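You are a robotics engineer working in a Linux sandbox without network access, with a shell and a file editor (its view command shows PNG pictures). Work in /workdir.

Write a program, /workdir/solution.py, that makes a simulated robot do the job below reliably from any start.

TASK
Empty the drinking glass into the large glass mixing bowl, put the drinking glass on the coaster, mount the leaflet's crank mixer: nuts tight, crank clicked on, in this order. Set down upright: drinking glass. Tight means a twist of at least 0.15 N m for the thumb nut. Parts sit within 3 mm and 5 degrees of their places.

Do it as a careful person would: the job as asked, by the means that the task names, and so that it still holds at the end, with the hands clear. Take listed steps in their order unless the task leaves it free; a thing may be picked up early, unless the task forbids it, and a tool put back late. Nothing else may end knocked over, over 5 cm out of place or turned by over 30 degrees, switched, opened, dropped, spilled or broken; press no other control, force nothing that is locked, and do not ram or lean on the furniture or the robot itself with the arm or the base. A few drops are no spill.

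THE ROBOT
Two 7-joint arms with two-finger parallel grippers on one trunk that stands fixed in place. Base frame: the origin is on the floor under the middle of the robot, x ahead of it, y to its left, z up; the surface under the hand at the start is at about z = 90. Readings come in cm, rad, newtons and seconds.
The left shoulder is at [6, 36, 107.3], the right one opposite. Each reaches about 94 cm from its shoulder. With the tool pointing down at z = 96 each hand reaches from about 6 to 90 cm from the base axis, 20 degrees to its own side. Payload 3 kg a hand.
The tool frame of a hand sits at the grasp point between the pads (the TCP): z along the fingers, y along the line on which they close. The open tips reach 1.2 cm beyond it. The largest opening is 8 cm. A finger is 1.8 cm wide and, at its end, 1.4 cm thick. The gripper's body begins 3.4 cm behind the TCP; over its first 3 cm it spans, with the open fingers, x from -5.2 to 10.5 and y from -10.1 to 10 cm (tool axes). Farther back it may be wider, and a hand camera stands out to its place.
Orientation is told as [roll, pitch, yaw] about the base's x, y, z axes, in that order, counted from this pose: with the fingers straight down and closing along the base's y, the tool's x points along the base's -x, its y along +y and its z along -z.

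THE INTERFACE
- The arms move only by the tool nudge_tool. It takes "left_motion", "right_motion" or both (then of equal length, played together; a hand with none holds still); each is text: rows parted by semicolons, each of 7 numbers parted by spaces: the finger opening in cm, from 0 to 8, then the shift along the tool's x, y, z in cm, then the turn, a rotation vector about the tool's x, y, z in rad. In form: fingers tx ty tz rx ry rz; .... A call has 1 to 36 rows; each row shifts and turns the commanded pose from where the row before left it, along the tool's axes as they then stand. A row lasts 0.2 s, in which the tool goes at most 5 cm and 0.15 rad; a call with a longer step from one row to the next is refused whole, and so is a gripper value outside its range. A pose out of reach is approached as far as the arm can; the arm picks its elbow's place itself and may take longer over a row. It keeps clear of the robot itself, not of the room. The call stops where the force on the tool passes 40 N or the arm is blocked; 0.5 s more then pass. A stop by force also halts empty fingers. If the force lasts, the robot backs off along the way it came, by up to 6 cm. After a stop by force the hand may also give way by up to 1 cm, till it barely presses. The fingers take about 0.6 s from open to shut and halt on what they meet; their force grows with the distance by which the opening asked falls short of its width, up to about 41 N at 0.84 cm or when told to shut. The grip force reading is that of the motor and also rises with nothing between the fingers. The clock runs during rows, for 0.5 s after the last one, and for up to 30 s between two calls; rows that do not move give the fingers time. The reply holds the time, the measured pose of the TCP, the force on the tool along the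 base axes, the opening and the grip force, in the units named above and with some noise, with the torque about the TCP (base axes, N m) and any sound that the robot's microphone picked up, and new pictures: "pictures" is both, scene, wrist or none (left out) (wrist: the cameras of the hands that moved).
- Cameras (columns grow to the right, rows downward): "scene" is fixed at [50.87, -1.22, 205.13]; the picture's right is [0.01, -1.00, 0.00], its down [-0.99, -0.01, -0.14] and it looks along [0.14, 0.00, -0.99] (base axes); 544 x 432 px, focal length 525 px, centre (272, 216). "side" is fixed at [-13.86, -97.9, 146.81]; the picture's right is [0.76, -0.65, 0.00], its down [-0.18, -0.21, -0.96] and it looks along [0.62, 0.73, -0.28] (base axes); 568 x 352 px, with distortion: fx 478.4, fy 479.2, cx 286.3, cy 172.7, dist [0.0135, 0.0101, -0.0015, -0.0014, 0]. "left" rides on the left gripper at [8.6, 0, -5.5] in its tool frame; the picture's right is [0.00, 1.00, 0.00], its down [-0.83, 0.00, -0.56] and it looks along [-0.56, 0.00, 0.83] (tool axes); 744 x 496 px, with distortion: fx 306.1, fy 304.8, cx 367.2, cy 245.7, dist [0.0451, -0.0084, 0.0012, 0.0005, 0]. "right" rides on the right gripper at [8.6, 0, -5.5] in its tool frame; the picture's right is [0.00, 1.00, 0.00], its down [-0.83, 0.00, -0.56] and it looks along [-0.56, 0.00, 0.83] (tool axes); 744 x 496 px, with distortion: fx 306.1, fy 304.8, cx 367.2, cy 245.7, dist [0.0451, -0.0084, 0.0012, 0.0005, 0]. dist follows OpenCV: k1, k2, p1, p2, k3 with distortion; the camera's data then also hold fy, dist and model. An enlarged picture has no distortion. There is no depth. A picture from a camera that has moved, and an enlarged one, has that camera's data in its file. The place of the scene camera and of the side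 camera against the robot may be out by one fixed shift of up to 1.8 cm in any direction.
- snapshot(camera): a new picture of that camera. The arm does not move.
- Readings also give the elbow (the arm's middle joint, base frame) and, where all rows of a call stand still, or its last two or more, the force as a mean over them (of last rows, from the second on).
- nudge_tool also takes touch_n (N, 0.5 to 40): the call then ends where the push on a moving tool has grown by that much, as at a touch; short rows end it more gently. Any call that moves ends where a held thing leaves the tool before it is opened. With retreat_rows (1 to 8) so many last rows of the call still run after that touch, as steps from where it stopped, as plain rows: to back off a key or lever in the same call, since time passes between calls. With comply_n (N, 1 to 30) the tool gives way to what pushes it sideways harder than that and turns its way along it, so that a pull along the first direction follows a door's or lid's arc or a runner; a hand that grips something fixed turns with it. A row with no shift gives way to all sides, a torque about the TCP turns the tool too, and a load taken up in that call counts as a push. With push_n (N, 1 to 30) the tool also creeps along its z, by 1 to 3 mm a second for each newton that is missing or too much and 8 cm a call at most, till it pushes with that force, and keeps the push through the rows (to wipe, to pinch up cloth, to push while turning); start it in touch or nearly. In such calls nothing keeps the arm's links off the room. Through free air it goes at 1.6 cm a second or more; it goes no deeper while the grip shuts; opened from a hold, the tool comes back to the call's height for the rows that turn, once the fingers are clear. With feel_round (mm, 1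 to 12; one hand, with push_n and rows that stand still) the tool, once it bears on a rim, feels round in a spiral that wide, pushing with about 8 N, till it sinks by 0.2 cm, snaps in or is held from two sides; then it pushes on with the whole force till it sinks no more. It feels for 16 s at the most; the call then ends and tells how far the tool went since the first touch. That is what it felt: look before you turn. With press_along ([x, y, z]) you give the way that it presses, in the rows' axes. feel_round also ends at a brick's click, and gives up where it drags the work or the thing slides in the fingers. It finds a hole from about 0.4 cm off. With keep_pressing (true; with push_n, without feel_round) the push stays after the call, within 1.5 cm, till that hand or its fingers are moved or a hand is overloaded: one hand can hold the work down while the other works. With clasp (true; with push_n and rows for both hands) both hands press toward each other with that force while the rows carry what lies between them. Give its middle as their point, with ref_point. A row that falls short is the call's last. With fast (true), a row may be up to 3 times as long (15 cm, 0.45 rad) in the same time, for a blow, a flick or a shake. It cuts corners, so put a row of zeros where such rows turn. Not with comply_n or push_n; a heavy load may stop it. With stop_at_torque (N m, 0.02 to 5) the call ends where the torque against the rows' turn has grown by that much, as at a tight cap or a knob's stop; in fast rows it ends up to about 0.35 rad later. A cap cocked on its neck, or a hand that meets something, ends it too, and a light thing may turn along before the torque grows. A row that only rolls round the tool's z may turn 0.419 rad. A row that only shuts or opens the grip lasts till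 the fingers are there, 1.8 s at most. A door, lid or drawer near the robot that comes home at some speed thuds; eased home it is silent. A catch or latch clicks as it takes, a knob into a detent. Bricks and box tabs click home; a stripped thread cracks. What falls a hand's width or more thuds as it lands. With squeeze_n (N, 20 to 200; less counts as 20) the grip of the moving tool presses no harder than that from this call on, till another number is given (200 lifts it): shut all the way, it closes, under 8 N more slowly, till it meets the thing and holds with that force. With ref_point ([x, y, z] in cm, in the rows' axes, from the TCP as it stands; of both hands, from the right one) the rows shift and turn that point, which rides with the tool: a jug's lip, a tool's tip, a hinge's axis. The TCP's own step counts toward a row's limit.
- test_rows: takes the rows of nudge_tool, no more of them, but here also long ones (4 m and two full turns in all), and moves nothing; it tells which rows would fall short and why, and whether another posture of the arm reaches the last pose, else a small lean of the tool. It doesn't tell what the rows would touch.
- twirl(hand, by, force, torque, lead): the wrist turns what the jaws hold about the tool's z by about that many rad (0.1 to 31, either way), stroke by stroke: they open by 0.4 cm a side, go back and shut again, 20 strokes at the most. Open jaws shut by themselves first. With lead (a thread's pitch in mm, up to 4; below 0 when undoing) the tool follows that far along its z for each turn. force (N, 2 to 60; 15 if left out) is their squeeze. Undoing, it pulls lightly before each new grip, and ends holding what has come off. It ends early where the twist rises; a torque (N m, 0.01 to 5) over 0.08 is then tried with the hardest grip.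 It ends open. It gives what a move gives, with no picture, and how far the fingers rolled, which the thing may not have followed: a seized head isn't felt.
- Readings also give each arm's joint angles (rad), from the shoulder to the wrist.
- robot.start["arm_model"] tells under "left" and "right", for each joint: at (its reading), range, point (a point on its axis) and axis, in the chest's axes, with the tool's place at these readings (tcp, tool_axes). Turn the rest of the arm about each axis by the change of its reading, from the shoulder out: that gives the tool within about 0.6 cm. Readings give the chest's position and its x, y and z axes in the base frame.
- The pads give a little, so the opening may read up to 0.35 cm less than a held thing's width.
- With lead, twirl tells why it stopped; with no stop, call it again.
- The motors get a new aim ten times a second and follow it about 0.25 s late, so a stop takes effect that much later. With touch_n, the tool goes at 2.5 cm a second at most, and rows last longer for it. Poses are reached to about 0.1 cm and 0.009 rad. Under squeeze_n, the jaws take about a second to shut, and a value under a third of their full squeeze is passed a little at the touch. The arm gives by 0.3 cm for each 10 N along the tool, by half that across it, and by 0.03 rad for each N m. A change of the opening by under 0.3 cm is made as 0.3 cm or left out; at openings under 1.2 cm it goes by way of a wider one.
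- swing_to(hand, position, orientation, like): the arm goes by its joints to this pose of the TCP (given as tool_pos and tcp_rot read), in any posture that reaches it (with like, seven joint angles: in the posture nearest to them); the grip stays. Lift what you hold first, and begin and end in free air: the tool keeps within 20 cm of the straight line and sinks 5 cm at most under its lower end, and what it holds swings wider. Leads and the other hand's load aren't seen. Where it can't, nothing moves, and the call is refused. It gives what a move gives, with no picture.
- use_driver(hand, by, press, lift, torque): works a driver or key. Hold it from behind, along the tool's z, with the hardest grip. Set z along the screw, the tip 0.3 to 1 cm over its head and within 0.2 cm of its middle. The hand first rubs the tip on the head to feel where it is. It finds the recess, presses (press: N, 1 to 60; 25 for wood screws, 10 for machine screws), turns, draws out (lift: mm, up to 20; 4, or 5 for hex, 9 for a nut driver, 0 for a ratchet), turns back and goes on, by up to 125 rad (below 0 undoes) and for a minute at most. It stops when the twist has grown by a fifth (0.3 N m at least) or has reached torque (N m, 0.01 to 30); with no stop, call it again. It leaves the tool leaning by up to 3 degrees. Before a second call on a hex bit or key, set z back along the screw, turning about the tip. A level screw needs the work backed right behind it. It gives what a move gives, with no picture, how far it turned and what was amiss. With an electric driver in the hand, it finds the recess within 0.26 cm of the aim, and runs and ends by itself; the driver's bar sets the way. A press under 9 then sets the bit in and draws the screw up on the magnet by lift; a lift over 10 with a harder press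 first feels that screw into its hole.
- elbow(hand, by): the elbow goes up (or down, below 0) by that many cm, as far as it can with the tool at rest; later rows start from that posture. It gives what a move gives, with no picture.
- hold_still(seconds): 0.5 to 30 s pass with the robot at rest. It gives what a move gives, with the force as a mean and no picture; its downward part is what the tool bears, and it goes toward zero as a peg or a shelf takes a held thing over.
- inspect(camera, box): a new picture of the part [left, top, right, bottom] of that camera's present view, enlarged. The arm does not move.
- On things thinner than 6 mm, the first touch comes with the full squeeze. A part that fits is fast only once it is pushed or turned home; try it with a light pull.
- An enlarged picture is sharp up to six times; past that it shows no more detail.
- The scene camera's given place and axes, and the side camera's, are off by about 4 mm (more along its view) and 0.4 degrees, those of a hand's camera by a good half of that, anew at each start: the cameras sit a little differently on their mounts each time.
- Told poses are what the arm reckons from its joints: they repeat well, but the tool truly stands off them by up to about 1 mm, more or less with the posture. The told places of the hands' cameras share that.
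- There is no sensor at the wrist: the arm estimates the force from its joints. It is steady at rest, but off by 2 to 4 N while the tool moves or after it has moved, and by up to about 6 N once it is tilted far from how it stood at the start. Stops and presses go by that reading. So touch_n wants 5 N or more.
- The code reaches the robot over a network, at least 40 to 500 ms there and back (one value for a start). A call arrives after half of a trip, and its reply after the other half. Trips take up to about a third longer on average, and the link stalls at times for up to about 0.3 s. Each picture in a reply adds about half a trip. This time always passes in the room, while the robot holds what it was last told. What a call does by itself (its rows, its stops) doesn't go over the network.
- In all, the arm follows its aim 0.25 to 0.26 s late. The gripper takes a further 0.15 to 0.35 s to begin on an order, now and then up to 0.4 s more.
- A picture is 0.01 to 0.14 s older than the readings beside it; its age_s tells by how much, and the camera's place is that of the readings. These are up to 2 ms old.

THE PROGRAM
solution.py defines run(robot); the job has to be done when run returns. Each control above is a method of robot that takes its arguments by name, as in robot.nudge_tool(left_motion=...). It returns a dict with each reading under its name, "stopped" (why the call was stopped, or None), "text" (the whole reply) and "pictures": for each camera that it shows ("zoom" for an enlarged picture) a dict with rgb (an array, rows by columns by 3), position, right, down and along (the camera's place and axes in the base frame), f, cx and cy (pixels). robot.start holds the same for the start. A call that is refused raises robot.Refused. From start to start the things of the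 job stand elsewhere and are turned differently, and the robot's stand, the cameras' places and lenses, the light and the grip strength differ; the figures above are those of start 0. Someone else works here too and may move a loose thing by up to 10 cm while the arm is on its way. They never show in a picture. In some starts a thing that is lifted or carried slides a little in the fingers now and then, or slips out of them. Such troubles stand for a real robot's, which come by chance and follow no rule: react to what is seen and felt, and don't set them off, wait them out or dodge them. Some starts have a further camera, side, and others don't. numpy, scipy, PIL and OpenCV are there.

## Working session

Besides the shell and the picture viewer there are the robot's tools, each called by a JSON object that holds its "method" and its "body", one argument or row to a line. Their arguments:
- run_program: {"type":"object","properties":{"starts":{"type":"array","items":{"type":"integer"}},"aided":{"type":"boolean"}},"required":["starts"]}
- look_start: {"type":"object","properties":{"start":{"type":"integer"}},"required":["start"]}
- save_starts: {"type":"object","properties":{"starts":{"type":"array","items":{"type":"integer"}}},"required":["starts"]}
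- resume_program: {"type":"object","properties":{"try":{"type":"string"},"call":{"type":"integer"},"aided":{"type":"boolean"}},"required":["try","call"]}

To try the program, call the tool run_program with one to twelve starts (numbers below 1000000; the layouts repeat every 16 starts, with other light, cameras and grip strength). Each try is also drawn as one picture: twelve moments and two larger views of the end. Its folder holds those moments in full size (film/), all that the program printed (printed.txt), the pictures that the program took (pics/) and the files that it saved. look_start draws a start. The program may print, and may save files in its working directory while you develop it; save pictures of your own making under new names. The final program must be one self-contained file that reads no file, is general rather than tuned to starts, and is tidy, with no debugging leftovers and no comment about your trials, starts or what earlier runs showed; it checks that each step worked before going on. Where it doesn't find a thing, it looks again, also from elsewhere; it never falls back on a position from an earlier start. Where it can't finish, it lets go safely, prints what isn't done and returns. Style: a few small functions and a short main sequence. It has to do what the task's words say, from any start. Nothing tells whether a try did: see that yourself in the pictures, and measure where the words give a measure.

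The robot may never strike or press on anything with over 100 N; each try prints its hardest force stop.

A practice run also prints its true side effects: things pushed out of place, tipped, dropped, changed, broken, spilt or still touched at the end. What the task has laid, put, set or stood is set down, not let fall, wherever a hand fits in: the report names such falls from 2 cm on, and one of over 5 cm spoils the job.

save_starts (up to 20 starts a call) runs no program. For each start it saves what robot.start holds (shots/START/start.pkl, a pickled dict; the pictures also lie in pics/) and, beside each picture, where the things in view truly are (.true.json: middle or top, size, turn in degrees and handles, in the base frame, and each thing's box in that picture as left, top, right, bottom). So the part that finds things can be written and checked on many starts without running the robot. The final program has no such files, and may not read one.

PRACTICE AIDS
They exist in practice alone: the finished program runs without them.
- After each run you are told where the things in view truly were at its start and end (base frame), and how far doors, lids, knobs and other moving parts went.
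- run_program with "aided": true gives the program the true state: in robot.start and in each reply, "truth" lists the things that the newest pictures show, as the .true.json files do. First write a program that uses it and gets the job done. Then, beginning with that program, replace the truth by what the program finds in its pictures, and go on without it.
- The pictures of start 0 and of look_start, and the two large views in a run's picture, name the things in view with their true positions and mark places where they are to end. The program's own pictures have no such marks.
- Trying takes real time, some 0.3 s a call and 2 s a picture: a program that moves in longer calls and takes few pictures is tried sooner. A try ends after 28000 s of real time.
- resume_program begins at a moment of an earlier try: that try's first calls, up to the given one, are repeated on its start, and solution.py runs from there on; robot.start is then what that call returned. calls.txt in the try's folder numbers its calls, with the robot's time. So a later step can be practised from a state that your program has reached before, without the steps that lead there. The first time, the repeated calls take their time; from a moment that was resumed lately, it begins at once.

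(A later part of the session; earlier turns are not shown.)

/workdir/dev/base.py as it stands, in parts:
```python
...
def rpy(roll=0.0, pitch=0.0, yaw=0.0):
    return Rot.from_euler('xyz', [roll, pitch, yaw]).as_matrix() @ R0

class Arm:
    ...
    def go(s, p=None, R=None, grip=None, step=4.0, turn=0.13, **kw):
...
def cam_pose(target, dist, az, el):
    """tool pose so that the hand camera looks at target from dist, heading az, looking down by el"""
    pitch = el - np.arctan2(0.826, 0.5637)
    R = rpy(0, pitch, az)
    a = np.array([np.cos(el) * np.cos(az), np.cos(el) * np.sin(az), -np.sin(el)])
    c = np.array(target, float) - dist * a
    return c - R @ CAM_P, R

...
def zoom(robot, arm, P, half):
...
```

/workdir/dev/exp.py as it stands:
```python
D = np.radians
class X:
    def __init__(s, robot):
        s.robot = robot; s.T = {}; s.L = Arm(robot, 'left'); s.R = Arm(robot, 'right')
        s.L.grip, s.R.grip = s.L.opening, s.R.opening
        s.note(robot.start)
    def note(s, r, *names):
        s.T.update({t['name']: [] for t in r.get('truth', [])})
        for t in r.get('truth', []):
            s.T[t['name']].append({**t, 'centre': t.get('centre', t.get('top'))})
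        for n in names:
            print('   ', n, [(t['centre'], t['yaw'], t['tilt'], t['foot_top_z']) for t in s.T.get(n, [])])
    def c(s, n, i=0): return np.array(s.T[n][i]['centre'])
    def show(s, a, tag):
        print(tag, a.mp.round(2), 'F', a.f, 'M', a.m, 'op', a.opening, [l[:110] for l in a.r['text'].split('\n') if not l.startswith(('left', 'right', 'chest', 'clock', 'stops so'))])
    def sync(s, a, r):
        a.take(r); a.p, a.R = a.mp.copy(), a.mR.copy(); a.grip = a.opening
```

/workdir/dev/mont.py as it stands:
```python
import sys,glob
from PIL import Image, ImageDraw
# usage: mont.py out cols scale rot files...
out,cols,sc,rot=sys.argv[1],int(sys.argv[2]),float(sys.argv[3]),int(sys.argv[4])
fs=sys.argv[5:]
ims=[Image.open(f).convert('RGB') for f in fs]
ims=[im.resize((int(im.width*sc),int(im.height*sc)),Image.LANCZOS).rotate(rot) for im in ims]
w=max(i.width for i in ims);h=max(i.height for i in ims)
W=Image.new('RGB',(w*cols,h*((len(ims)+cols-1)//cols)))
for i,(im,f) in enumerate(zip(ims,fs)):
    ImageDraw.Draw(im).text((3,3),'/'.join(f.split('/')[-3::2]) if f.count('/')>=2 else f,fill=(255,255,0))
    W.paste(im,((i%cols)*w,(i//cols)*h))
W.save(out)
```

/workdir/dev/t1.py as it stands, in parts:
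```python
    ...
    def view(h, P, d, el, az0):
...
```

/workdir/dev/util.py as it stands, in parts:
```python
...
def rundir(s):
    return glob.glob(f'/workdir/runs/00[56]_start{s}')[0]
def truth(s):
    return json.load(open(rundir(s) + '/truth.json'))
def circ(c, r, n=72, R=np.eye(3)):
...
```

{"method": "resume_program", "body": {
  "try": "011_start12",
  "call": 99,
  "aided": true
}}

```text
start 12: the program ran to its end; ended at 248 s after 23 calls; force stops 0; side effects: mx crank is still touched; picture: runs/013_start12/film.png
truly, at the start (base frame, cm): drinking glass middle [69.5, -13.2, 95.4], turned 164.0 degrees; large glass mixing bowl middle [65.0, 5.0, 95.2], turned -90.0 degrees; coaster top [69.0, -29.1, 90.5], turned -107.0 degrees; mixer bridge middle [59.0, 36.5, 93.3], turned 0.0 degrees; beater middle [68.9, 24.8, 97.4], turned -90.0 degrees; beater middle [75.7, 24.8, 97.4], turned -90.0 degrees; gearbox middle [56.0, 22.7, 93.1], turned -162.0 degrees; thumb nut middle [48.7, -16.0, 91.6], turned -90.0 degrees; thumb nut middle [47.4, -24.4, 91.6], turned 55.0 degrees; crank middle [54.7, -20.6, 92.0], turned 174.0 degrees; mixer board middle [62.5, 31.0, 95.6], turned -90.0 degrees; crank board middle [52.2, -19.5, 90.8], turned -90.0 degrees
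truly, at the end (base frame, cm): drinking glass middle [68.8, -28.9, 96.0], turned 167.0 degrees; large glass mixing bowl middle [65.0, 5.0, 95.2], turned -90.0 degrees; coaster top [69.0, -29.1, 90.5], turned -107.0 degrees; mixer bridge middle [65.1, 4.9, 101.6], turned -90.0 degrees; beater middle [65.2, 2.7, 97.5], turned -135.0 degrees; beater middle [65.2, 7.0, 97.5], turned -45.0 degrees; gearbox middle [65.3, 4.8, 104.3], turned -90.0 degrees; thumb nut middle [48.7, -16.0, 91.6], turned -90.0 degrees; thumb nut middle [47.4, -24.4, 91.6], turned 55.0 degrees; crank middle [65.2, 1.9, 107.7], turned -91.0 degrees; mixer leaflet middle [94.9, 5.9, 103.3], turned -92.0 degrees; mixer board middle [62.5, 31.0, 95.6], turned -90.0 degrees; crank board middle [52.2, -19.5, 90.8], turned -90.0 degrees; coaster middle [69.0, -29.1, 90.3], turned -107.0 degrees; balloon whisk middle [62.8, 47.5, 92.2], turned 4.0 degrees
[ 52.1062009  -18.96972629  92.45212153] [  0. -22. -96.]
down [ 52.11 -19.01  92.46] F [0.3 1.1 1.2] M [-0.05  0.04  0.  ] op 4.0 []
shut [ 52.1  -19.    92.46] F [0.3 1.4 1.2] M [-0.06  0.05  0.  ] op 2.27 []
[ 34.91859137 -26.68320626  93.7       ] [-6.36110936e-15  6.00000000e+01 -3.60000000e+01]
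    crank [([36.4, -24.4, 104.6], -130.0, 1, [102.2, 106.9])]
over [ 35.01 -26.72 105.71] F [-1.5  1.4  0.6] M [-0.19 -0.53  0.04] op 2.27 []
set [ 34.95 -26.67  93.47] F [-1.7  0.1  3.6] M [-0.36 -0.7  -0.07] op 2.27 ['stopped in row 13 (right hand): the force on the tool changed by as much as was asked; the commanded pose now ']
    crank [([36.4, -24.3, 92.3], -130.0, 1, [90.0, 94.7])]
    crank [([36.4, -24.3, 92.3], -130.0, 0, [90.0, 94.6])]
shut [ 38.23 -22.14  91.47] F [-1.9  1.1  0. ] M [-0.12 -0.32  0.07] op 2.13 []
    crank [([65.2, 1.9, 114.5], -91.0, 1, [112.2, 116.9])]
    gearbox [([65.0, 4.9, 104.3], -90.0, 0, [102.0, 106.7])]
set [ 65.08   4.9  107.9 ] F [0.6 0.5 0.6] M [-0.13 -0.16  0.12] op 2.13 ['stopped in row 11 (right hand): the force on the tool changed by as much as was asked; the commanded pose now ']
    crank [([65.1, 2.0, 108.6], -91.0, 0, [106.3, 111.0])]
push 10 [ 65.12   4.85 107.03] F [-1.9  0.9  9.3] M [-0.04 -0.29  0.11] op 2.13 []
    crank [([65.1, 1.9, 107.8], -91.0, 0, [105.5, 110.1])]
push 16 [ 65.12   4.84 107.02] F [-2.6  0.9 16.2] M [-0.01 -0.25  0.11] op 2.13 []
    crank [([65.1, 1.9, 107.8], -91.0, 0, [105.5, 110.1])]
push 22 [ 65.13   4.84 107.  ] F [-3.1  0.8 21.5] M [ 0.01 -0.24  0.11] op 2.13 []
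    crank [([65.1, 1.9, 107.8], -91.0, 0, [105.5, 110.1])]
push 30 [ 65.09   4.85 106.89] F [-3.8  1.2 29.8] M [-0.12 -0.12  0.14] op 2.13 ['heard: snap']
    crank [([65.1, 2.0, 107.7], -91.0, 0, [105.4, 110.0])]
pull [ 65.23   4.84 106.89] F [ 0.7  0.3 14.5] M [ 0.16 -0.26  0.  ] op 2.13 []
    crank [([65.2, 1.9, 107.7], -91.0, 0, [105.4, 110.0])]
    gearbox [([65.3, 4.8, 104.3], -90.0, 0, [102.0, 106.7])]
dict_keys(['stopped', 'text', 'clock', 'left_tool_pos', 'left_tcp_rot', 'left_ft_force', 'left_moment', 'left_opening', 'left_finger_force', 'left_joint angles', 'left_elbow', 'right_tool_pos', 'right_tcp_rot', 'right_ft_force', 'right_moment', 'right_opening', 'right_finger_force', 'right_joint angles', 'right_elbow', "right joints allow a turn about the tool's z of", 'chest position', 'chest axes', 'truth', 'pictures'])
```

```bash
cd /workdir; cat > dev/t5.py <<'E'
def run(robot):
    x = X(robot)
    for a, sg in ((x.L, 1), (x.R, -1)):
        a.go([30, 25 * sg, 112], rpy(0, 0.5, 0))
        for g in (8, 3):
            a.go(grip=g); a.go()
            robot.snapshot(camera=a.side)
            for s in (-1, 1):
                zoom(robot, a, a.mp + a.mR @ [0, s * (g / 2 + 0.7), 0], 2.2)
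            print(a.side, a.opening, a.mp, a.r[a.side + '_tcp_rot'])
        a.go(grip=8)
        P = np.array([36, 22 * sg, 90.])
        for az, el, d in ((0, 60, 22), (90, 60, 22), (170, 60, 22), (-90, 60, 22), (0, 90, 25), (-45, 45, 26)):
            p, R = cam_pose(P, d, D(az * -sg), D(el))
            if az == -90: a.go([30, 25 * sg, 112], rpy(0, 0, D(-80 * sg)))
            if az == -90: a.go([30, 25 * sg, 112], rpy())
            a.go(p, R); a.go(); robot.snapshot(camera=a.side)
            pickle.dump((a.mp, a.mR), open('pose_%s_%d_%d.pkl' % (a.side, az, el), 'wb'))
        a.go([35, 45 * sg, 130], rpy())
E
cat dev/base.py dev/exp.py dev/t5.py > solution.py
```

```text
(no output)
```

{"method": "run_program", "body": {
  "starts": [0,1,2,3],
  "aided": true
}}

```text
start 0: the program ran to its end; ended at 105 s after 66 calls; force stops 0; side effects: none; picture: runs/014_start0/film.png
truly, at the start (base frame, cm): drinking glass middle [75.4, -22.1, 95.4], turned -91.0 degrees; large glass mixing bowl middle [75.0, -5.0, 95.2], turned -90.0 degrees; coaster top [82.5, -35.5, 90.5], turned -105.0 degrees; mixer bridge middle [69.0, 26.5, 93.3], turned 0.0 degrees; beater middle [74.0, 8.8, 92.0], turned 107.0 degrees; beater middle [88.8, 24.3, 92.0], turned -138.0 degrees; gearbox middle [60.6, 17.1, 93.1], turned 169.0 degrees; thumb nut middle [59.1, -25.4, 91.6], turned -87.0 degrees; thumb nut middle [61.1, -30.3, 91.6], turned 165.0 degrees; crank middle [66.2, -25.8, 92.0], turned -70.0 degrees; glass flour bowl middle [69.0, -51.5, 94.5], turned -70.0 degrees; crank board middle [62.8, -28.7, 90.8], turned -87.0 degrees
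truly, at the end (base frame, cm): drinking glass middle [75.4, -22.1, 95.4], turned -91.0 degrees; large glass mixing bowl middle [75.0, -5.0, 95.2], turned -90.0 degrees; coaster top [82.5, -35.5, 90.5], turned -105.0 degrees; mixer bridge middle [69.0, 26.5, 93.3], turned 0.0 degrees; beater middle [74.0, 8.8, 92.0], turned 107.0 degrees; beater middle [88.8, 24.3, 92.0], turned -138.0 degrees; gearbox middle [60.6, 17.1, 93.1], turned 169.0 degrees; thumb nut middle [59.1, -25.4, 91.6], turned -87.0 degrees; thumb nut middle [61.1, -30.3, 91.6], turned 165.0 degrees; crank middle [66.2, -25.8, 92.0], turned -70.0 degrees
truly, parts that move: kitchen scale tare button slides from 0 (shut) to 2 (open) mm: -0 at the start, -0 to -0 on the way, -0 at the end
left 8.0 [ 30.01  25.09 111.95] [-0.001, 0.498, -0.002]
left 3.04 [ 30.02  25.1  111.95] [-0.001, 0.498, -0.002]
right 8.0 [ 29.99 -24.98 112.05] [0.002, 0.499, 0.002]
right 3.06 [ 29.99 -24.98 112.05] [0.002, 0.499, 0.002]

start 1: the program crashed; ended at 0 s after 1 calls; force stops 0; side effects: none; picture: runs/014_start1/film.png
truly, at the start (base frame, cm): drinking glass middle [66.4, -2.8, 95.4], turned -90.0 degrees; large glass mixing bowl middle [59.0, 15.2, 95.2], turned -92.0 degrees; coaster top [69.9, -18.4, 90.5], turned -117.0 degrees; mixer bridge middle [59.0, 46.5, 93.3], turned 0.0 degrees; beater middle [79.4, 28.6, 91.6], turned 146.0 degrees; beater middle [75.3, 45.1, 92.4], turned -179.0 degrees; gearbox middle [55.9, 36.0, 93.1], turned 0.0 degrees; thumb nut middle [49.0, -5.7, 91.6], turned -87.0 degrees; thumb nut middle [51.1, -10.6, 91.6], turned -1.0 degrees; crank middle [55.7, -8.9, 93.1], turned -87.0 degrees; crank board middle [52.7, -9.0, 90.8], turned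 -87.0 degrees
truly, at the end (base frame, cm): drinking glass middle [66.4, -2.8, 95.4], turned -90.0 degrees; large glass mixing bowl middle [59.0, 15.2, 95.2], turned -92.0 degrees; coaster top [69.9, -18.4, 90.5], turned -117.0 degrees; mixer bridge middle [59.0, 46.5, 93.3], turned 0.0 degrees; beater middle [79.4, 28.6, 91.6], turned 146.0 degrees; beater middle [75.3, 45.1, 92.4], turned -179.0 degrees; gearbox middle [55.9, 36.0, 93.1], turned 0.0 degrees; thumb nut middle [49.0, -5.7, 91.6], turned -87.0 degrees; thumb nut middle [51.1, -10.6, 91.6], turned -1.0 degrees; crank middle [55.7, -8.9, 93.1], turned -87.0 degrees; crank board middle [52.7, -9.0, 90.8], turned -87.0 degrees
Traceback (most recent call last):
  File "solution.py", line 156, in run
    a.go([30, 25 * sg, 112], rpy(0, 0.5, 0))
    ~~~~^^^^^^^^^^^^^^^^^^^^^^^^^^^^^^^^^^^^
  File "solution.py", line 46, in go
    r = s.send(rows[i:i + 36], **kw)
  File "solution.py", line 37, in send
    r = s.robot.nudge_tool(**{s.side + '_motion': t}, **kw)
Refused: 8.01 is not a number from 0 to 8

start 2: the program ran to its end; ended at 94 s after 66 calls; force stops 0; side effects: none; picture: runs/014_start2/film.png
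truly, at the start (base frame, cm): drinking glass middle [70.6, -22.9, 95.4], turned -80.0 degrees; large glass mixing bowl middle [70.0, -5.0, 95.2], turned -90.0 degrees; coaster top [74.6, -36.8, 90.5], turned -96.0 degrees; mixer bridge middle [63.9, 26.4, 93.3], turned 0.0 degrees; beater middle [73.8, 14.7, 97.4], turned -90.0 degrees; beater middle [82.2, 21.3, 92.0], turned 79.0 degrees; gearbox middle [58.7, 13.3, 93.1], turned -169.0 degrees; thumb nut middle [53.7, -26.0, 91.6], turned -90.0 degrees; thumb nut middle [53.7, -33.0, 91.6], turned -90.0 degrees; crank middle [61.9, -34.0, 91.8], turned -170.0 degrees; glass flour bowl middle [64.0, -51.5, 94.5], turned -70.0 degrees; crank board middle [57.2, -29.5, 90.8], turned -90.0 degrees; coaster middle [74.6, -36.8, 90.3], turned -96.0 degrees
truly, at the end (base frame, cm): drinking glass middle [70.6, -22.9, 95.4], turned -80.0 degrees; large glass mixing bowl middle [70.0, -5.0, 95.2], turned -90.0 degrees; coaster top [74.6, -36.8, 90.5], turned -96.0 degrees; mixer bridge middle [63.9, 26.4, 93.3], turned 0.0 degrees; beater middle [73.8, 14.7, 97.4], turned -90.0 degrees; beater middle [82.2, 21.3, 92.0], turned 79.0 degrees; gearbox middle [58.7, 13.3, 93.1], turned -169.0 degrees; thumb nut middle [53.7, -26.0, 91.6], turned -90.0 degrees; thumb nut middle [53.7, -33.0, 91.6], turned -90.0 degrees; crank middle [61.9, -34.0, 91.8], turned -170.0 degrees; kitchen scale tare button middle [54.4, 57.5, 91.9], slid to -0.0 (shut 0.0, open 0.2)
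truly, parts that move: kitchen scale tare button slides from 0 (shut) to 2 (open) mm: -0 at the start, -0 to -0 on the way, -0 at the end
left 8.0 [ 30.01  25.01 112.  ] [-0.004, 0.498, -0.005]
left 2.99 [ 30.01  25.01 112.  ] [-0.004, 0.498, -0.005]
right 8.0 [ 30.01 -25.11 112.03] [0.002, 0.497, -0.002]
right 3.02 [ 29.99 -25.11 112.04] [0.002, 0.502, -0.002]

start 3: the program ran to its end; ended at 76 s after 66 calls; force stops 0; side effects: none; picture: runs/014_start3/film.png
truly, at the start (base frame, cm): drinking glass middle [78.6, -12.5, 95.4], turned -86.0 degrees; large glass mixing bowl middle [75.0, 5.0, 95.2], turned -90.0 degrees; coaster top [85.4, -27.7, 90.5], turned -102.0 degrees; mixer bridge middle [69.0, 36.5, 93.3], turned 0.0 degrees; beater middle [60.6, 1.3, 91.7], turned 19.0 degrees; beater middle [61.3, 17.1, 92.1], turned 39.0 degrees; gearbox middle [65.9, 26.0, 93.1], turned 0.0 degrees; thumb nut middle [58.0, -15.9, 91.6], turned -85.0 degrees; thumb nut middle [58.6, -22.8, 91.6], turned -85.0 degrees; crank middle [63.9, -18.1, 92.0], turned -75.0 degrees
truly, at the end (base frame, cm): drinking glass middle [78.6, -12.5, 95.4], turned -86.0 degrees; large glass mixing bowl middle [75.0, 5.0, 95.2], turned -90.0 degrees; coaster top [85.4, -27.7, 90.5], turned -102.0 degrees; mixer bridge middle [69.0, 36.5, 93.3], turned 0.0 degrees; beater middle [60.6, 1.3, 91.7], turned 19.0 degrees; beater middle [61.3, 17.1, 92.1], turned 39.0 degrees; gearbox middle [65.9, 26.0, 93.1], turned 0.0 degrees; thumb nut middle [58.0, -15.9, 91.6], turned -85.0 degrees; thumb nut middle [58.6, -22.8, 91.6], turned -85.0 degrees; crank middle [63.9, -18.1, 92.0], turned -75.0 degrees
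left 8.0 [ 29.98  25.02 111.99] [0.005, 0.498, -0.002]
left 2.98 [ 29.98  25.01 111.99] [0.0, 0.505, -0.003]
right 8.0 [ 30.   -24.99 112.04] [0.004, 0.499, 0.004]
right 3.02 [ 30.   -24.99 112.04] [0.004, 0.499, 0.004]
```

```bash
cd /workdir; ls runs/014_start0/pics/*.png | xargs -n1 basename | tr '\n' ' '; python3 dev/mont.py pics/m.png 3 0.6 180 $(ls runs/014_start3/pics/*.png | sed -n '5,10p'); cat $(ls runs/014_start3/pics/*.json | sed -n 6p)
```

```text
000_left.png 000_right.png 000_scene.png 000_side.png 004_left.png 006_zoom.png 007_zoom.png 010_left.png 012_zoom.png 013_zoom.png 018_left.png 022_left.png 025_left.png 032_left.png 036_left.png 040_left.png 047_right.png 048_zoom.png 049_zoom.png 052_right.png 054_zoom.png 055_zoom.png 060_right.png 064_right.png 067_right.png 074_right.png 078_right.png 082_right.png {"position": [25.08, 25.01, 120.82], "right": [0.0043, 1.0, 0.004], "down": [0.9951, -0.0046, 0.0991], "along": [0.0991, 0.0035, -0.9951], "f": 1604.0, "cx": 1182.7, "cy": -441.6, "age_s": 0.052}
```

View /workdir/pics/m.png

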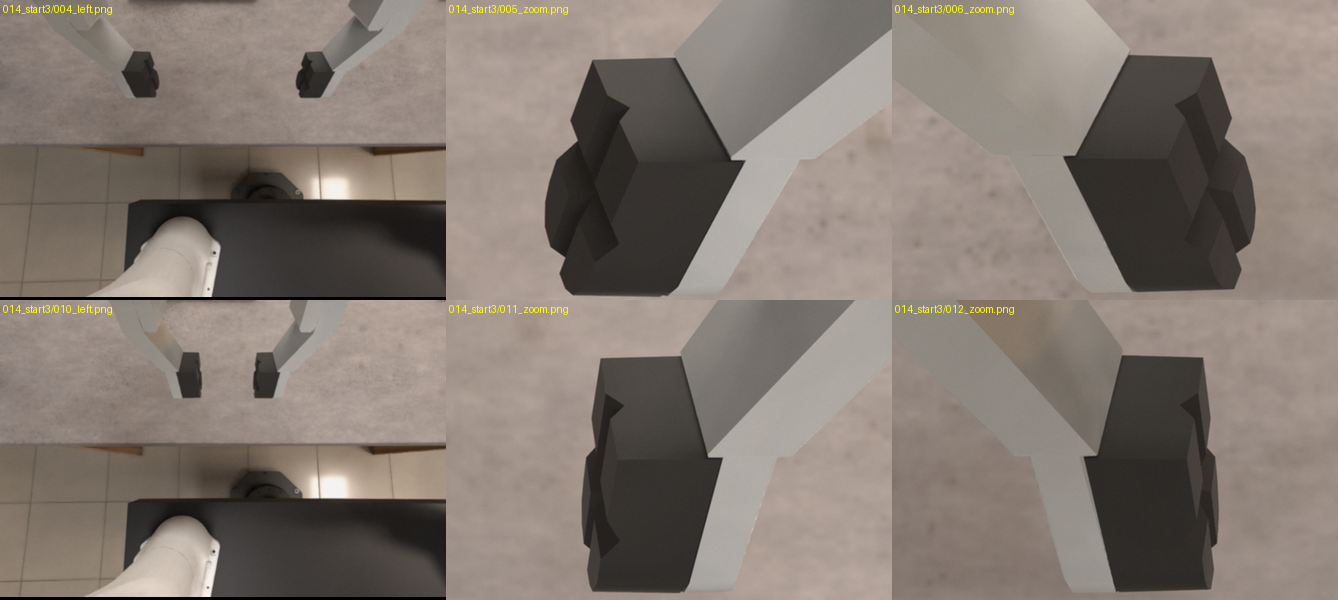

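```bash
mkdir -p /workdir/src; cd /workdir/src; cat > a_geo.py <<'E'
"""Pours the glass into the bowl, sets it on the coaster and mounts the crank mixer.

Lengths are in cm and angles in rad. A pose is a 4 x 4 matrix in the base frame.
Things are found by fitting their shapes to the pictures of the hand cameras.
"""
from functools import lru_cache
from itertools import product

import cv2
import numpy as np
from numpy import cos, pi, radians, sin
from numpy.linalg import inv, norm
from scipy.spatial import ConvexHull
from scipy.spatial.transform import Rotation

TABLE = 90.0
X, Y, Z = np.eye(3)


class Trouble(Exception):
    """A step did not work."""


# ---------------------------------------------------------------- poses

def turn(axis, angle=1.0):
    pose = np.eye(4)
    pose[:3, :3] = cv2.Rodrigues(np.asarray(axis, float) * angle)[0]
    return pose


def shift(x=0.0, y=0.0, z=0.0):
    pose = np.eye(4)
    pose[:3, 3] = x, y, z
    return pose


def about(point, pose):
    return shift(*point) @ pose @ shift(*-np.asarray(point, float))


def apply(pose, points):
    return np.asarray(points, float) @ pose[:3, :3].T + pose[:3, 3]


def place(pose):
    return pose[:3, 3]


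def rotvec(pose):
    return Rotation.from_matrix(pose[:3, :3]).as_rotvec()


def heading(vector):
    return np.arctan2(vector[1], vector[0])


def unit(vectors):
    return vectors / (norm(vectors, axis=-1, keepdims=True) + 1e-12)


def tool_pose(position, yaw=0.0, pitch=0.0, roll=0.0):
    return shift(*position) @ turn(Z, yaw) @ turn(Y, pitch) @ turn(X, roll) @ turn(Y, pi)


def between(start, end, step, angle):
    """Poses on the straight way from start (left out) to end."""
    way, spin = place(end) - place(start), rotvec(end @ start.T)
    count = int(max(norm(way) / step, norm(spin) / angle)) + 1
    return [shift(*way * t) @ about(place(start), turn(spin, t)) @ start for t in np.arange(1, count + 1) / count]


# ---------------------------------------------------------------- shapes

def circle(radius, z, x=0.0, y=0.0, count=24, start=0.0, end=2 * pi):
    angles = np.linspace(start, end, count, endpoint=end - start < 6)
    return np.c_[x + radius * cos(angles), y + radius * sin(angles), np.full(count, z)]


def lathe(*profile, x=0.0, y=0.0, count=24):
    return np.vstack([circle(radius, z, x, y, count) for radius, z in profile])


def box(xs, ys, zs):
    xs, ys, zs = [(-v, v) if np.isscalar(v) else v for v in (xs, ys, zs)]
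    return np.array(list(product(xs, ys, zs)), float)


def hull_edges(points, spacing):
    """Face planes of a convex piece, and samples of its edges: point, tangent, both normals, length."""
    hull = ConvexHull(points)
    samples = []
    for face, corners in enumerate(hull.simplices):
        for k, other in enumerate(hull.neighbors[face]):
            first, second = hull.equations[[face, other], :3]
            if face < other and first @ second < 0.99999:
                a, b = points[np.delete(corners, k)]
                count = int(norm(b - a) / spacing) + 1
                samples += [[*a + (b - a) * (i + 0.5) / count, *unit(b - a), *first, *second, norm(b - a) / count]
                            for i in range(count)]
    return np.unique(hull.equations.round(5), axis=0), np.array(samples)


def loop_edges(loop, normal=Z):
    """Samples of a closed line on a face."""
    sides = np.roll(loop, -1, 0) - loop
    normals = np.tile(normal, (len(loop), 2))
    return np.c_[loop + sides / 2, unit(sides), normals, norm(sides, axis=1)]


PLAIN, DARK, RED, RIM, HIDDEN = range(5)


class Shape:
    """Convex pieces and lines on them, each with its tone, and further points that are in the way."""

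    def __init__(self, pieces=(), lines=(), bulk=(), spacing=0.3):
        self.solids, samples, tones, sharp = [], [np.zeros((0, 13))], [], []
        for tone, points in pieces:
            planes, edges = hull_edges(points, spacing)
            middle = points.mean(0)
            self.solids.append((planes, middle, norm(points - middle, axis=1).max()))
            samples.append(edges)
            tones += [tone] * len(edges)
            sharp += list((edges[:, 6:9] * edges[:, 9:12]).sum(1) < 0.75)
        for tone, loop in lines:
            samples.append(loop_edges(loop))
            tones += [tone] * len(loop)
            sharp += [True] * len(loop)
        self.edges, self.tones, self.sharp = np.vstack(samples), np.array(tones), np.array(sharp, bool)
        cloud = np.vstack([self.edges[:, :3], *bulk])
        self.cloud = cloud[np.unique((cloud / 0.45).round(), axis=0, return_index=True)[1]]

    def distance(self, points, reach):
        """How near the points come to the pieces, up to reach."""
        for planes, middle, radius in self.solids:
            near = points[((points - middle) ** 2).sum(1) < (radius + reach) ** 2]
            if len(near):
                reach = min(reach, (near @ planes[:, :3].T + planes[:, 3]).max(1).min())
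        return reach

    def hides(self, points, eye, swell=-0.03):
        """Which of the points lie behind a piece, as seen from eye."""
        hidden = np.zeros(len(points), bool)
        rays = points - eye
        for planes, middle, radius in self.solids:
            near = norm(np.cross(unit(rays), middle - eye), axis=1) < radius + 1
            slope = rays[near] @ planes[:, :3].T + 1e-9
            meet = (swell - planes[:, 3] - planes[:, :3] @ eye) / slope
            hidden[near] |= np.where(slope < 0, meet, 0).max(1) < np.where(slope > 0, meet, 1).min(1).clip(None, 1)
        return hidden

    def outline(self, eye):
        """Indices of the edge samples seen from eye, and which of them lie on the silhouette."""
        rays = eye - self.edges[:, :3]
        first, second = (rays * self.edges[:, 6:9]).sum(1) > 0, (rays * self.edges[:, 9:12]).sum(1) > 0
        seen = np.flatnonzero(((first != second) | (first & self.sharp) | (self.tones == RIM)) & (self.tones != HIDDEN))
        seen = seen[~self.hides(self.edges[seen, :3], eye)]
        return seen, (first != second)[seen]
E
cat > b_shapes.py <<'E'


def both_ends(items):
    return items + [(tone, points * [-1, -1, 1]) for tone, points in items]


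def arc_piece(inner, outer, low, high, start, end):
    return np.vstack([circle(r, z, count=3, start=start, end=end) for r in (inner, outer) for z in (low, high)])


def bowl_shape(radius, height):
    wall = [circle(radius * np.interp(z / height, [0, 0.15, 0.3, 0.5, 0.75, 1], [0.45, 0.62, 0.75, 0.87, 0.96, 1]), z,
                   count=120) for z in np.linspace(0, height, 14)]
    return Shape(lines=[(RIM, circle(radius - 0.2, height - 0.15, count=120))], bulk=wall)


def board_shape(length, width, *pieces):
    return Shape([(PLAIN, box(length / 2, width / 2, (0, 0.8))), *pieces], spacing=0.5)


STUD, HOLE = 8.2, 2.15
RACK_HOLES = [(6.4, -6.2, 11.2), (13.2, -6.2, 11.2)]
LEAFLET_FACE = np.array([(-9.65 + 0.364 * z, y, z) for y in np.linspace(-21, 21, 50) for z in np.linspace(0, 26.5, 32)])

SHAPES = {
    'bridge': Shape(both_ends([(PLAIN, lathe((0.9, 0), (0.9, 0.6), x=STUD)),
                               (PLAIN, lathe((0.3, 0.6), (0.3, 2.65), (0.2, 2.8), x=STUD, count=12)),
                               *[(HIDDEN, arc_piece(10.4, 12.2, -2.2, -0.4, a, a + 0.18)) for a in (-0.36, -0.18, 0, 0.18)]])
                    + [(PLAIN, box(10.8, 2.4, (-1, 0)))],
                    both_ends([(PLAIN, circle(1.575, 0, HOLE, count=36))])),
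    'gearbox': Shape([(RED, box(9.6, 2, (0, 0.4))), (RED, np.r_[box(4, 2, (0.4, 2.6)), box(3.7, 1.7, (3, 3))]),
                      (PLAIN, lathe((1.1, 3), (1.1, 3.3))), (PLAIN, lathe((0.5, 3.3), (0.5, 4.55), (0.38, 4.7)))],
                     both_ends([(PLAIN, circle(0.39, 0.4, STUD, count=16))])),
    'beater': Shape([(DARK, lathe((1.9, 0), (1.9, 0.4))), (DARK, lathe((1.5, 0), (1.5, -1.2), (1.1, -1.8))),
                     (PLAIN, lathe((0.7, 0.4), (0.7, 1.8), (0.45, 2.15), count=16)),
                     (PLAIN, lathe((0.3, -1.8), (0.3, -3.8), count=12)),
                     (PLAIN, lathe((0.3, -3.8), (1.1, -5.5), (1.35, -6.6), (1.35, -7.9), (0.9, -9.2), (0.1, -9.75), count=16))]),
    'nut': Shape([(DARK, lathe((1.33, 0.35), (1.33, 1.35), (1.05, 1.6))), (HIDDEN, lathe((0.7, 0), (0.7, 0.35), count=12))],
                 [(PLAIN, circle(0.32, 1.6, count=12))]),
    'crank': Shape([(PLAIN, lathe((1.1, 0), (1.1, 1.9))), (PLAIN, box((0.85, 6.25), 0.65, (0, 1.1))),
                    (DARK, lathe((0.65, 1.1), (1.2, 3.3), (1.2, 4.05), (0.8, 4.6), x=5.6))]),
    'glass': Shape([(HIDDEN, lathe((3, 0), (4.06, 10.6)))], [(RIM, circle(3.98, 10.7, count=72))]),
    'bowl': bowl_shape(11.4, 10.3),
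    'side bowl': bowl_shape(9.9, 9.0),
    'coaster': Shape([(PLAIN, lathe((4.8, 0), (4.8, 0.6), count=48))]),
    'mixer board': board_shape(34, 23, (PLAIN, box((3.8, 15.8), (-8.4, -4), (10.7, 11.2))),
                               *[(PLAIN, box(0.27, 0.27, (0.8, 10.7)) + (9.8 + x, y - 6.2, 0))
                                 for x, y in product((-5.7, 5.7), (-1.9, 1.9))]),
    'crank board': board_shape(13, 15, *[(PLAIN, lathe((0.25, 0.8), (0.25, 1.6), x=-3.5, y=y, count=8)) for y in (-3.5, 3.5)]),
    'leaflet': Shape([(PLAIN, np.r_[box(9.65, 21, (0, 0)), box(0.05, 21, (26.5, 26.5))])], bulk=[LEAFLET_FACE], spacing=1),
}

PALM = Shape([(HIDDEN, points) for points in (
    np.r_[box(1.8, 9.6, (-3.4, -3.4)), box(2.1, 10.2, (-4.4, -10.7))], box((-5.2, -2), 1.6, (-8.4, -4.4)),
    box((7.3, 10.9), 1.3, (-8.6, -4.9)), np.r_[box((2, 4), 0.8, (-10.7, -9)), box((8, 9), 0.8, (-8.6, -7))],
    lathe((4.6, -9.5), (4.6, -17), count=12), box(3, 9.5, (-16, -10.7)))], spacing=2)


@lru_cache
def fingers(opening):
    pad = box(0.9, (0, 1.35), (-0.6, 1.2))
    shank = np.r_[box(0.9, (0.7, 1.35), (-0.6, -0.6)), box(1.05, (0.7, 2.45), (-2.2, -3.4))]
    return Shape(both_ends([(HIDDEN, points + Y * opening / 2) for points in (pad, shank)]), spacing=2)
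E
cat > c_vis.py <<'E'


# ---------------------------------------------------------------- pictures

class View:
    """A picture with its camera's pose and the things that may hide others in it."""

    def __init__(self, picture, correction=np.eye(4), screens=()):
        camera = np.eye(4)
        camera[:3] = np.transpose([picture[key] for key in ('right', 'down', 'along', 'position')])
        self.camera = correction @ camera
        self.eye = place(self.camera)
        self.focal = np.array([picture['f'], picture.get('fy', picture['f'])])
        self.centre = np.array([picture['cx'], picture['cy']]) - 0.5
        self.lens = picture.get('dist', np.zeros(5))
        self.image = np.log(picture['rgb'].astype(np.float32) + 16)
        self.screens, self.layers = list(screens), {}

    def project(self, points):
        local = (points - self.eye) @ self.camera[:3, :3]
        x, y = np.moveaxis((local[..., :2] / np.maximum(local[..., 2:], 0.1)).clip(-2, 2), -1, 0)
        k1, k2, p1, p2, _ = self.lens
        r2 = x * x + y * y
        scale = 1 + k1 * r2 + k2 * r2 * r2 + 2 * (p1 * y + p2 * x)
        return (np.stack([x * scale + p2 * r2, y * scale + p1 * r2], -1) * self.focal + self.centre).astype(np.float32)

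    def sees(self, points, screens=()):
        pixels = self.project(points)
        seen = ((pixels > 2) & (pixels < np.array(self.image.shape[1::-1]) - 3)).all(1)
        for shape, pose in [*self.screens, *screens]:
            seen[seen] = ~shape.hides(apply(inv(pose), points[seen]), apply(inv(pose), self.eye), 0.06)
        return seen

    def sample(self, pixels, level=0):
        """The log colours at the pixels, blurred over some 2 ** (level / 2) of them."""
        if level not in self.layers:
            self.layers[level] = cv2.GaussianBlur(self.image, None, 0.7 * 2 ** (level / 2))
        return cv2.remap(self.layers[level], pixels, None, cv2.INTER_LINEAR, borderMode=cv2.BORDER_REPLICATE)


OFFSETS = np.arange(-13, 14)


def match_edges(shape, pose, view, spread, screens=()):
    """For each edge sample in view: its place, the direction across it, how far off the
    picture shows an edge, that edge's strength (0 to 1) and the length that the sample stands for."""
    index, on_outline = shape.outline(apply(inv(pose), view.eye))
    seen = view.sees(apply(pose, shape.edges[index, :3]), screens)
    edges, tones, on_outline = shape.edges[index[seen]], shape.tones[index[seen]], on_outline[seen]
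    if len(edges) < 3:
        return np.zeros((0, 9))
    points, tangents = apply(pose, edges[:, :3]), edges[:, 3:6] @ pose[:3, :3].T
    rays = points - view.eye
    across = np.cross(unit(rays), tangents)
    lengths = edges[:, 12] * norm(across, axis=1)
    across = unit(across) * np.sign((across * ((edges[:, 6:9] + edges[:, 9:12]) @ pose[:3, :3].T)).sum(1) + 1e-9)[:, None]
    pixel = np.median(rays @ view.camera[:3, 2]) / view.focal[0]
    step = max(spread / 4, 0.6 * pixel, 0.05 * (tones == RIM).any())
    lines = points[:, None] + OFFSETS[:, None] * step * across[:, None]
    level = int(max(0, 2 * np.log2(step / pixel / 0.7)))
    slide = 2 * step * tangents[:, None]
    before, after = view.sample(view.project(lines - slide), level), view.sample(view.project(lines + slide), level)
    colours = (before + after + view.sample(view.project(lines), level)) / 3
    change = colours[:, 4:] - colours[:, :-4]
    tone = np.where(on_outline | (tones == RIM), tones, PLAIN)[:, None]
    ridge = cv2.blur(colours.mean(2), (3, 1))
    ridge = cv2.morphologyEx(ridge, cv2.MORPH_BLACKHAT, np.ones((1, int(0.45 / step) * 2 + 3)))[:, 2:-2]
    response = np.select([tone == DARK, tone == RED, tone == RIM],
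                         [change.mean(2), change[..., 1] - change[..., 0], cv2.blur(ridge, (int(0.15 / step) * 2 + 1, 1))],
                         norm(change, axis=2) / 1.7)
    left, middle, right = response[:, :-2], response[:, 1:-1], response[:, 2:]
    contrast = (middle - 0.5 * norm(after - before, axis=2)[:, 3:-3] / 1.7).clip(0)
    strength = np.where((middle > left) & (middle >= right), contrast ** 2, 0)
    strength /= strength + np.where(tone == PLAIN, 0.07, 0.2) ** 2
    offsets = step * (OFFSETS[3:-3] + ((left - right) / (2 * (left + right - 2 * middle) - 1e-9)).clip(-0.5, 0.5))
    best = np.arange(len(points)), (strength * np.exp(-0.5 * (offsets / (6 * step)) ** 2)).argmax(1)
    return np.c_[points, across, offsets[best], strength[best], lengths]


def support(matches, tolerance):
    """The share of a shape's visible edges that the pictures bear out."""
    agree = matches[:, 7] * np.exp(-0.5 * (matches[:, 6] / tolerance) ** 2)
    return agree @ matches[:, 8] / (matches[:, 8].sum() + 2)


def fit(shape, guess, views, doubt, spreads=(0.5, 0.25, 0.12, 0.06), axes=None, screens=()):
    """The pose near guess that suits the views best, and its support.

    doubt: how far guess may be off along and about the axes (the base's, if none are given)."""
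    axes = shift(*place(guess)) if axes is None else axes
    change, pose = np.zeros(6), guess
    for spread in np.repeat(spreads, 2):
        matches = np.vstack([match_edges(shape, pose, view, spread, screens) for view in views])
        points, across = apply(inv(axes), matches[:, :3]), matches[:, 3:6] @ axes[:3, :3]
        slopes, step = np.c_[across, np.cross(points - change[:3], across)], np.zeros(6)
        for _ in range(4):
            left = matches[:, 6] - slopes @ step
            weights = matches[:, 7] * matches[:, 8] / (1 + (left / spread * 1.5) ** 2) ** 2 / spread ** 2
            prior = np.asarray(doubt, float) ** -2
            step = np.linalg.solve((slopes.T * weights) @ slopes + np.diag(prior),
                                   (slopes.T * weights) @ matches[:, 6] - prior * change)
        change = change + step
        pose = axes @ shift(*change[:3]) @ turn(change[3:]) @ inv(axes) @ guess
    matches[:, 6] -= slopes @ step
    return pose, support(matches, max(spreads[-1], 0.08))
E
cat > /workdir/dev/lib.py <<'E'
import glob, json, os, sys, time, pickle
SRC = ''.join(open(f).read() for f in sorted(glob.glob('/workdir/src/[a-z]_*.py')))
exec(compile(SRC, 'solution', 'exec'))
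np.set_printoptions(precision=3, suppress=True, linewidth=200)
def load(path):
    path = path.replace('.png', '').replace('.json', '')
    p = json.load(open(path + '.json'))
    p = {k: (np.array(v, float) if isinstance(v, list) else v) for k, v in p.items()}
    p['rgb'] = cv2.imread(path + '.png')[:, :, ::-1].copy()
    return p
def save(name, *ims, cols=None):
    cols = cols or len(ims)
    ims = [np.dstack([i] * 3) if i.ndim == 2 else i for i in ims]
    rows = [ims[i:i + cols] for i in range(0, len(ims), cols)]
    out = []
    for r in rows:
        h = max(i.shape[0] for i in r)
        out.append(np.hstack([np.pad(i, ((0, h - i.shape[0]), (0, 0), (0, 0))) for i in r]))
    w = max(i.shape[1] for i in out)
    cv2.imwrite('/workdir/pics/' + name + '.png', np.vstack([np.pad(i, ((0, 0), (0, w - i.shape[1]), (0, 0))) for i in out])[:, :, ::-1].astype(np.uint8))
def rundir(s): return glob.glob(f'/workdir/runs/00[56]_start{s}')[0]
def truth(s): return json.load(open(rundir(s) + '/truth.json'))
def rgb_of(view): return (np.exp(view.image) - 16).clip(0, 255).astype(np.uint8)
def overlay(view, items, k=1, im=None, spread=0.06, crop=None, hidden=False):
    if im is None: im = cv2.resize(rgb_of(view), None, fx=k, fy=k, interpolation=cv2.INTER_CUBIC)
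    allp = []
    for shape, pose in items:
        m = match_edges(shape, pose, view, spread)
        if hidden:
            for u in (view.project(apply(pose, shape.cloud)) + .5) * k - .5: cv2.circle(im, tuple((u * 16).astype(int)), 10, (0, 200, 255), -1, cv2.LINE_AA, 4)
        if not len(m): continue
        uv = (view.project(m[:, :3]) + .5) * k - .5; allp.append(uv)
        for u, r in zip(uv, m):
            ok = r[7] * np.exp(-.5 * (r[6] / max(spread, .08)) ** 2) > .4
            cv2.circle(im, tuple((u * 16).astype(int)), 14, (0, 255, 0) if ok else (255, 0, 255), -1, cv2.LINE_AA, 4)
    if crop and allp:
        u = np.vstack(allp); a = np.maximum(u.min(0) - crop, 0).astype(int); b = (u.max(0) + crop).astype(int)
        im = im[a[1]:b[1], a[0]:b[0]]
    return im
def fitto(im, w, h):
    k = min(w / im.shape[1], h / im.shape[0]); im = cv2.resize(im, None, fx=k, fy=k, interpolation=cv2.INTER_AREA)[:h, :w]
    return np.pad(im, ((0, h - im.shape[0]), (0, w - im.shape[1]), (0, 0)))
def mount_of(pic, tool):
    return inv(tool) @ View(pic).camera
def describe(T):
    return f"{place(T).round(2)} yaw {np.degrees(heading(T[:3,0])):.1f} z {T[:3,2].round(3)}"
E
cd /workdir/dev; cat > cal1.py <<'E'
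from lib import *
from scipy.optimize import least_squares
# bundle adjustment of the mount from table features
sift = cv2.SIFT_create(3000, contrastThreshold=0.006)
res = {}
for s in (0, 2, 3):
  for side in ('left', 'right'):
    d = f'/workdir/runs/014_start{s}'
    fs = sorted(glob.glob(d + f'/pics/*_{side}.png'))[3:]
    keys = ((0, 60), (90, 60), (170, 60), (-90, 60), (0, 90), (-45, 45))
    pics = [load(f) for f in fs]; tools = []
    for az, el in keys:
        p, R = pickle.load(open(d + f'/pose_{side}_{az}_{el}.pkl', 'rb')); T = np.eye(4); T[:3, :3] = R; T[:3, 3] = p; tools.append(T)
    M = np.mean([mount_of(p, T) for p, T in zip(pics, tools)], 0)
    tools = [View(p).camera @ inv(M) for p in pics]
    # dense table-plane matching on rectified patches
    sg = 1 if side == 'left' else -1
    ppc = 12; xs = np.arange(26, 46, 1 / ppc); ys = np.arange(22 * sg - 14, 22 * sg + 14, 1 / ppc)
    G = np.stack([*np.meshgrid(xs, ys, indexing='ij'), np.full((len(xs), len(ys)), 90.)], -1)
    V = [View(p, screens=[(fingers(8), T)]) for p, T in zip(pics, tools)]
    maps = []
    for v in V:
        m = v.sample(v.project(G)).mean(2); m = cv2.GaussianBlur(m, None, 1) - cv2.GaussianBlur(m, None, 6)
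        ok = v.sees(G.reshape(-1, 3)).reshape(m.shape); maps.append((m, ok))
    obs = []
    h = 20; r = 12
    for i in range(h + r, len(xs) - h - r, 24):
        for j in range(h + r, len(ys) - h - r, 24):
            m0, ok0 = maps[4]
            if not ok0[i - h:i + h, j - h:j + h].all(): continue
            for k in (0, 1, 2, 3, 5):
                m, ok = maps[k]
                if not ok[i - h - r:i + h + r, j - h - r:j + h + r].all(): continue
                c = cv2.matchTemplate(m[i - h - r:i + h + r, j - h - r:j + h + r], m0[i - h:i + h, j - h:j + h], cv2.TM_CCOEFF_NORMED)
                a, b = np.unravel_index(c.argmax(), c.shape)
                if c.max() < .6 or min(a, b) == 0 or max(a, b) == 2 * r: continue
                da = (c[a - 1, b] - c[a + 1, b]) / 2 / (c[a - 1, b] + c[a + 1, b] - 2 * c[a, b]); db = (c[a, b - 1] - c[a, b + 1]) / 2 / (c[a, b - 1] + c[a, b + 1] - 2 * c[a, b])
                obs.append((k, G[i, j], G[i, j] + [(a + da - r) / ppc, (b + db - r) / ppc, 0]))
    def hit(k, P, x):
        C = tools[k] @ about(place(M), shift(*x[:3]) @ turn(x[3:6])) @ inv(tools[k])
        e = apply(C, V[k].eye); dd = apply(C, P) - e
        return (e + dd * ((90 + x[6] - e[2]) / dd[:, 2])[:, None])[:, :2]
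    K = np.array([o[0] for o in obs]); A = np.array([o[1] for o in obs]); B = np.array([o[2] for o in obs])
    def f(x): return np.concatenate([(hit(4, A[K == k], x) - hit(k, B[K == k], x)).ravel() for k in set(K)])
    o = least_squares(f, np.zeros(7), loss='soft_l1', f_scale=0.03)
    print(s, side, np.bincount(K), 'rms0 %.3f rms %.3f' % (np.median(abs(f(np.zeros(7)))), np.median(abs(o.fun))), o.x[:3], np.degrees(o.x[3:6]), 'table', o.x[6].round(2), 'mount', place(M))
    res[s, side] = (M, o.x)
pickle.dump(res, open('cal1.pkl', 'wb'))
E
python3 cal1.py
```

```text
0 left [82 71 80 70  0 76] rms0 0.039 rms 0.012 [ 0.189 -0.044 -0.228] [-0.148 -0.133  0.249] table 0.03 mount [ 8.566 -0.001 -5.417]
0 right [77 70 78 72  0 78] rms0 0.076 rms 0.010 [ 0.215 -0.178 -0.089] [ 0.001 -0.11  -0.391] table -0.02 mount [ 8.547 -0.007 -5.422]
2 left [88 87 78 82  0 86] rms0 0.063 rms 0.013 [ 0.177 -0.019 -0.17 ] [-0.133 -0.249  0.28 ] table -0.06 mount [ 8.581  0.003 -5.395]
2 right [88 82 83 89  0 87] rms0 0.193 rms 0.013 [ 0.049 -0.189 -0.121] [ 0.197 -0.051  0.198] table -0.08 mount [ 8.542  0.017 -5.406]
3 left [87 69 75 70  0 76] rms0 0.061 rms 0.015 [ 0.1    0.098 -0.033] [ 0.049 -0.178 -0.009] table -0.05 mount [ 8.547 -0.003 -5.406]
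3 right [78 69 79 76  0 76] rms0 0.232 rms 0.014 [0.129 0.003 0.081] [-0.228  0.291  0.239] table -0.06 mount [ 8.556 -0.007 -5.382]
```

```bash
cd /workdir/dev; cat > cal2.py <<'E'
from lib import *
from scipy.optimize import least_squares
res = pickle.load(open('cal1.pkl', 'rb'))
data = []
for (s, side), (M, x) in res.items():
    d = f'/workdir/runs/014_start{s}'
    f = sorted(glob.glob(d + f'/pics/*_{side}.png'))[1]
    allf = sorted(glob.glob(d + '/pics/*.png')); i = allf.index(f)
    pics = [load(g) for g in allf[i:i + 3]]
    T = View(pics[0]).camera @ inv(M)
    C = about(place(M), shift(*x[:3]) @ turn(x[3:6]))
    data.append((pics, T, M, C))
def pads(x0, x1, y0, y1, z0, z1):
    return Shape([(DARK, box((x0, x1), (4 + y0, 4 + y1), (z0, z1)) * [1, k, 1]) for k in (1, -1)], spacing=0.1)
ims = []
for pics, T, M, C in data:
    V = [View(p, T @ C @ inv(T)) for p in pics[1:]]
    S = pads(-.9, .9, 0, .9, -.6, 1.2)
    P, sc = fit(S, T, V, [.3] * 3 + [1e-4] * 3, (.12, .06, .03), T)
    print(place(inv(T) @ P), sc)
    ims.append(overlay(V[0], [(S, T)])[::-1, ::-1])
save('m', *[fitto(i, 440, 300) for i in ims], cols=3)
E
python3 cal2.py
```

```text
[-0.003 -0.009  0.089] 0.6388360039161122
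[-0.037 -0.003  0.161] 0.628676463254621
[ 0.054 -0.026  0.179] 0.6177370311584632
[ 0.095  0.007 -0.028] 0.6687810970199923
[-0.069 -0.022  0.227] 0.6605469567629597
[ 0.051 -0.02   0.01 ] 0.5684694414272002
```

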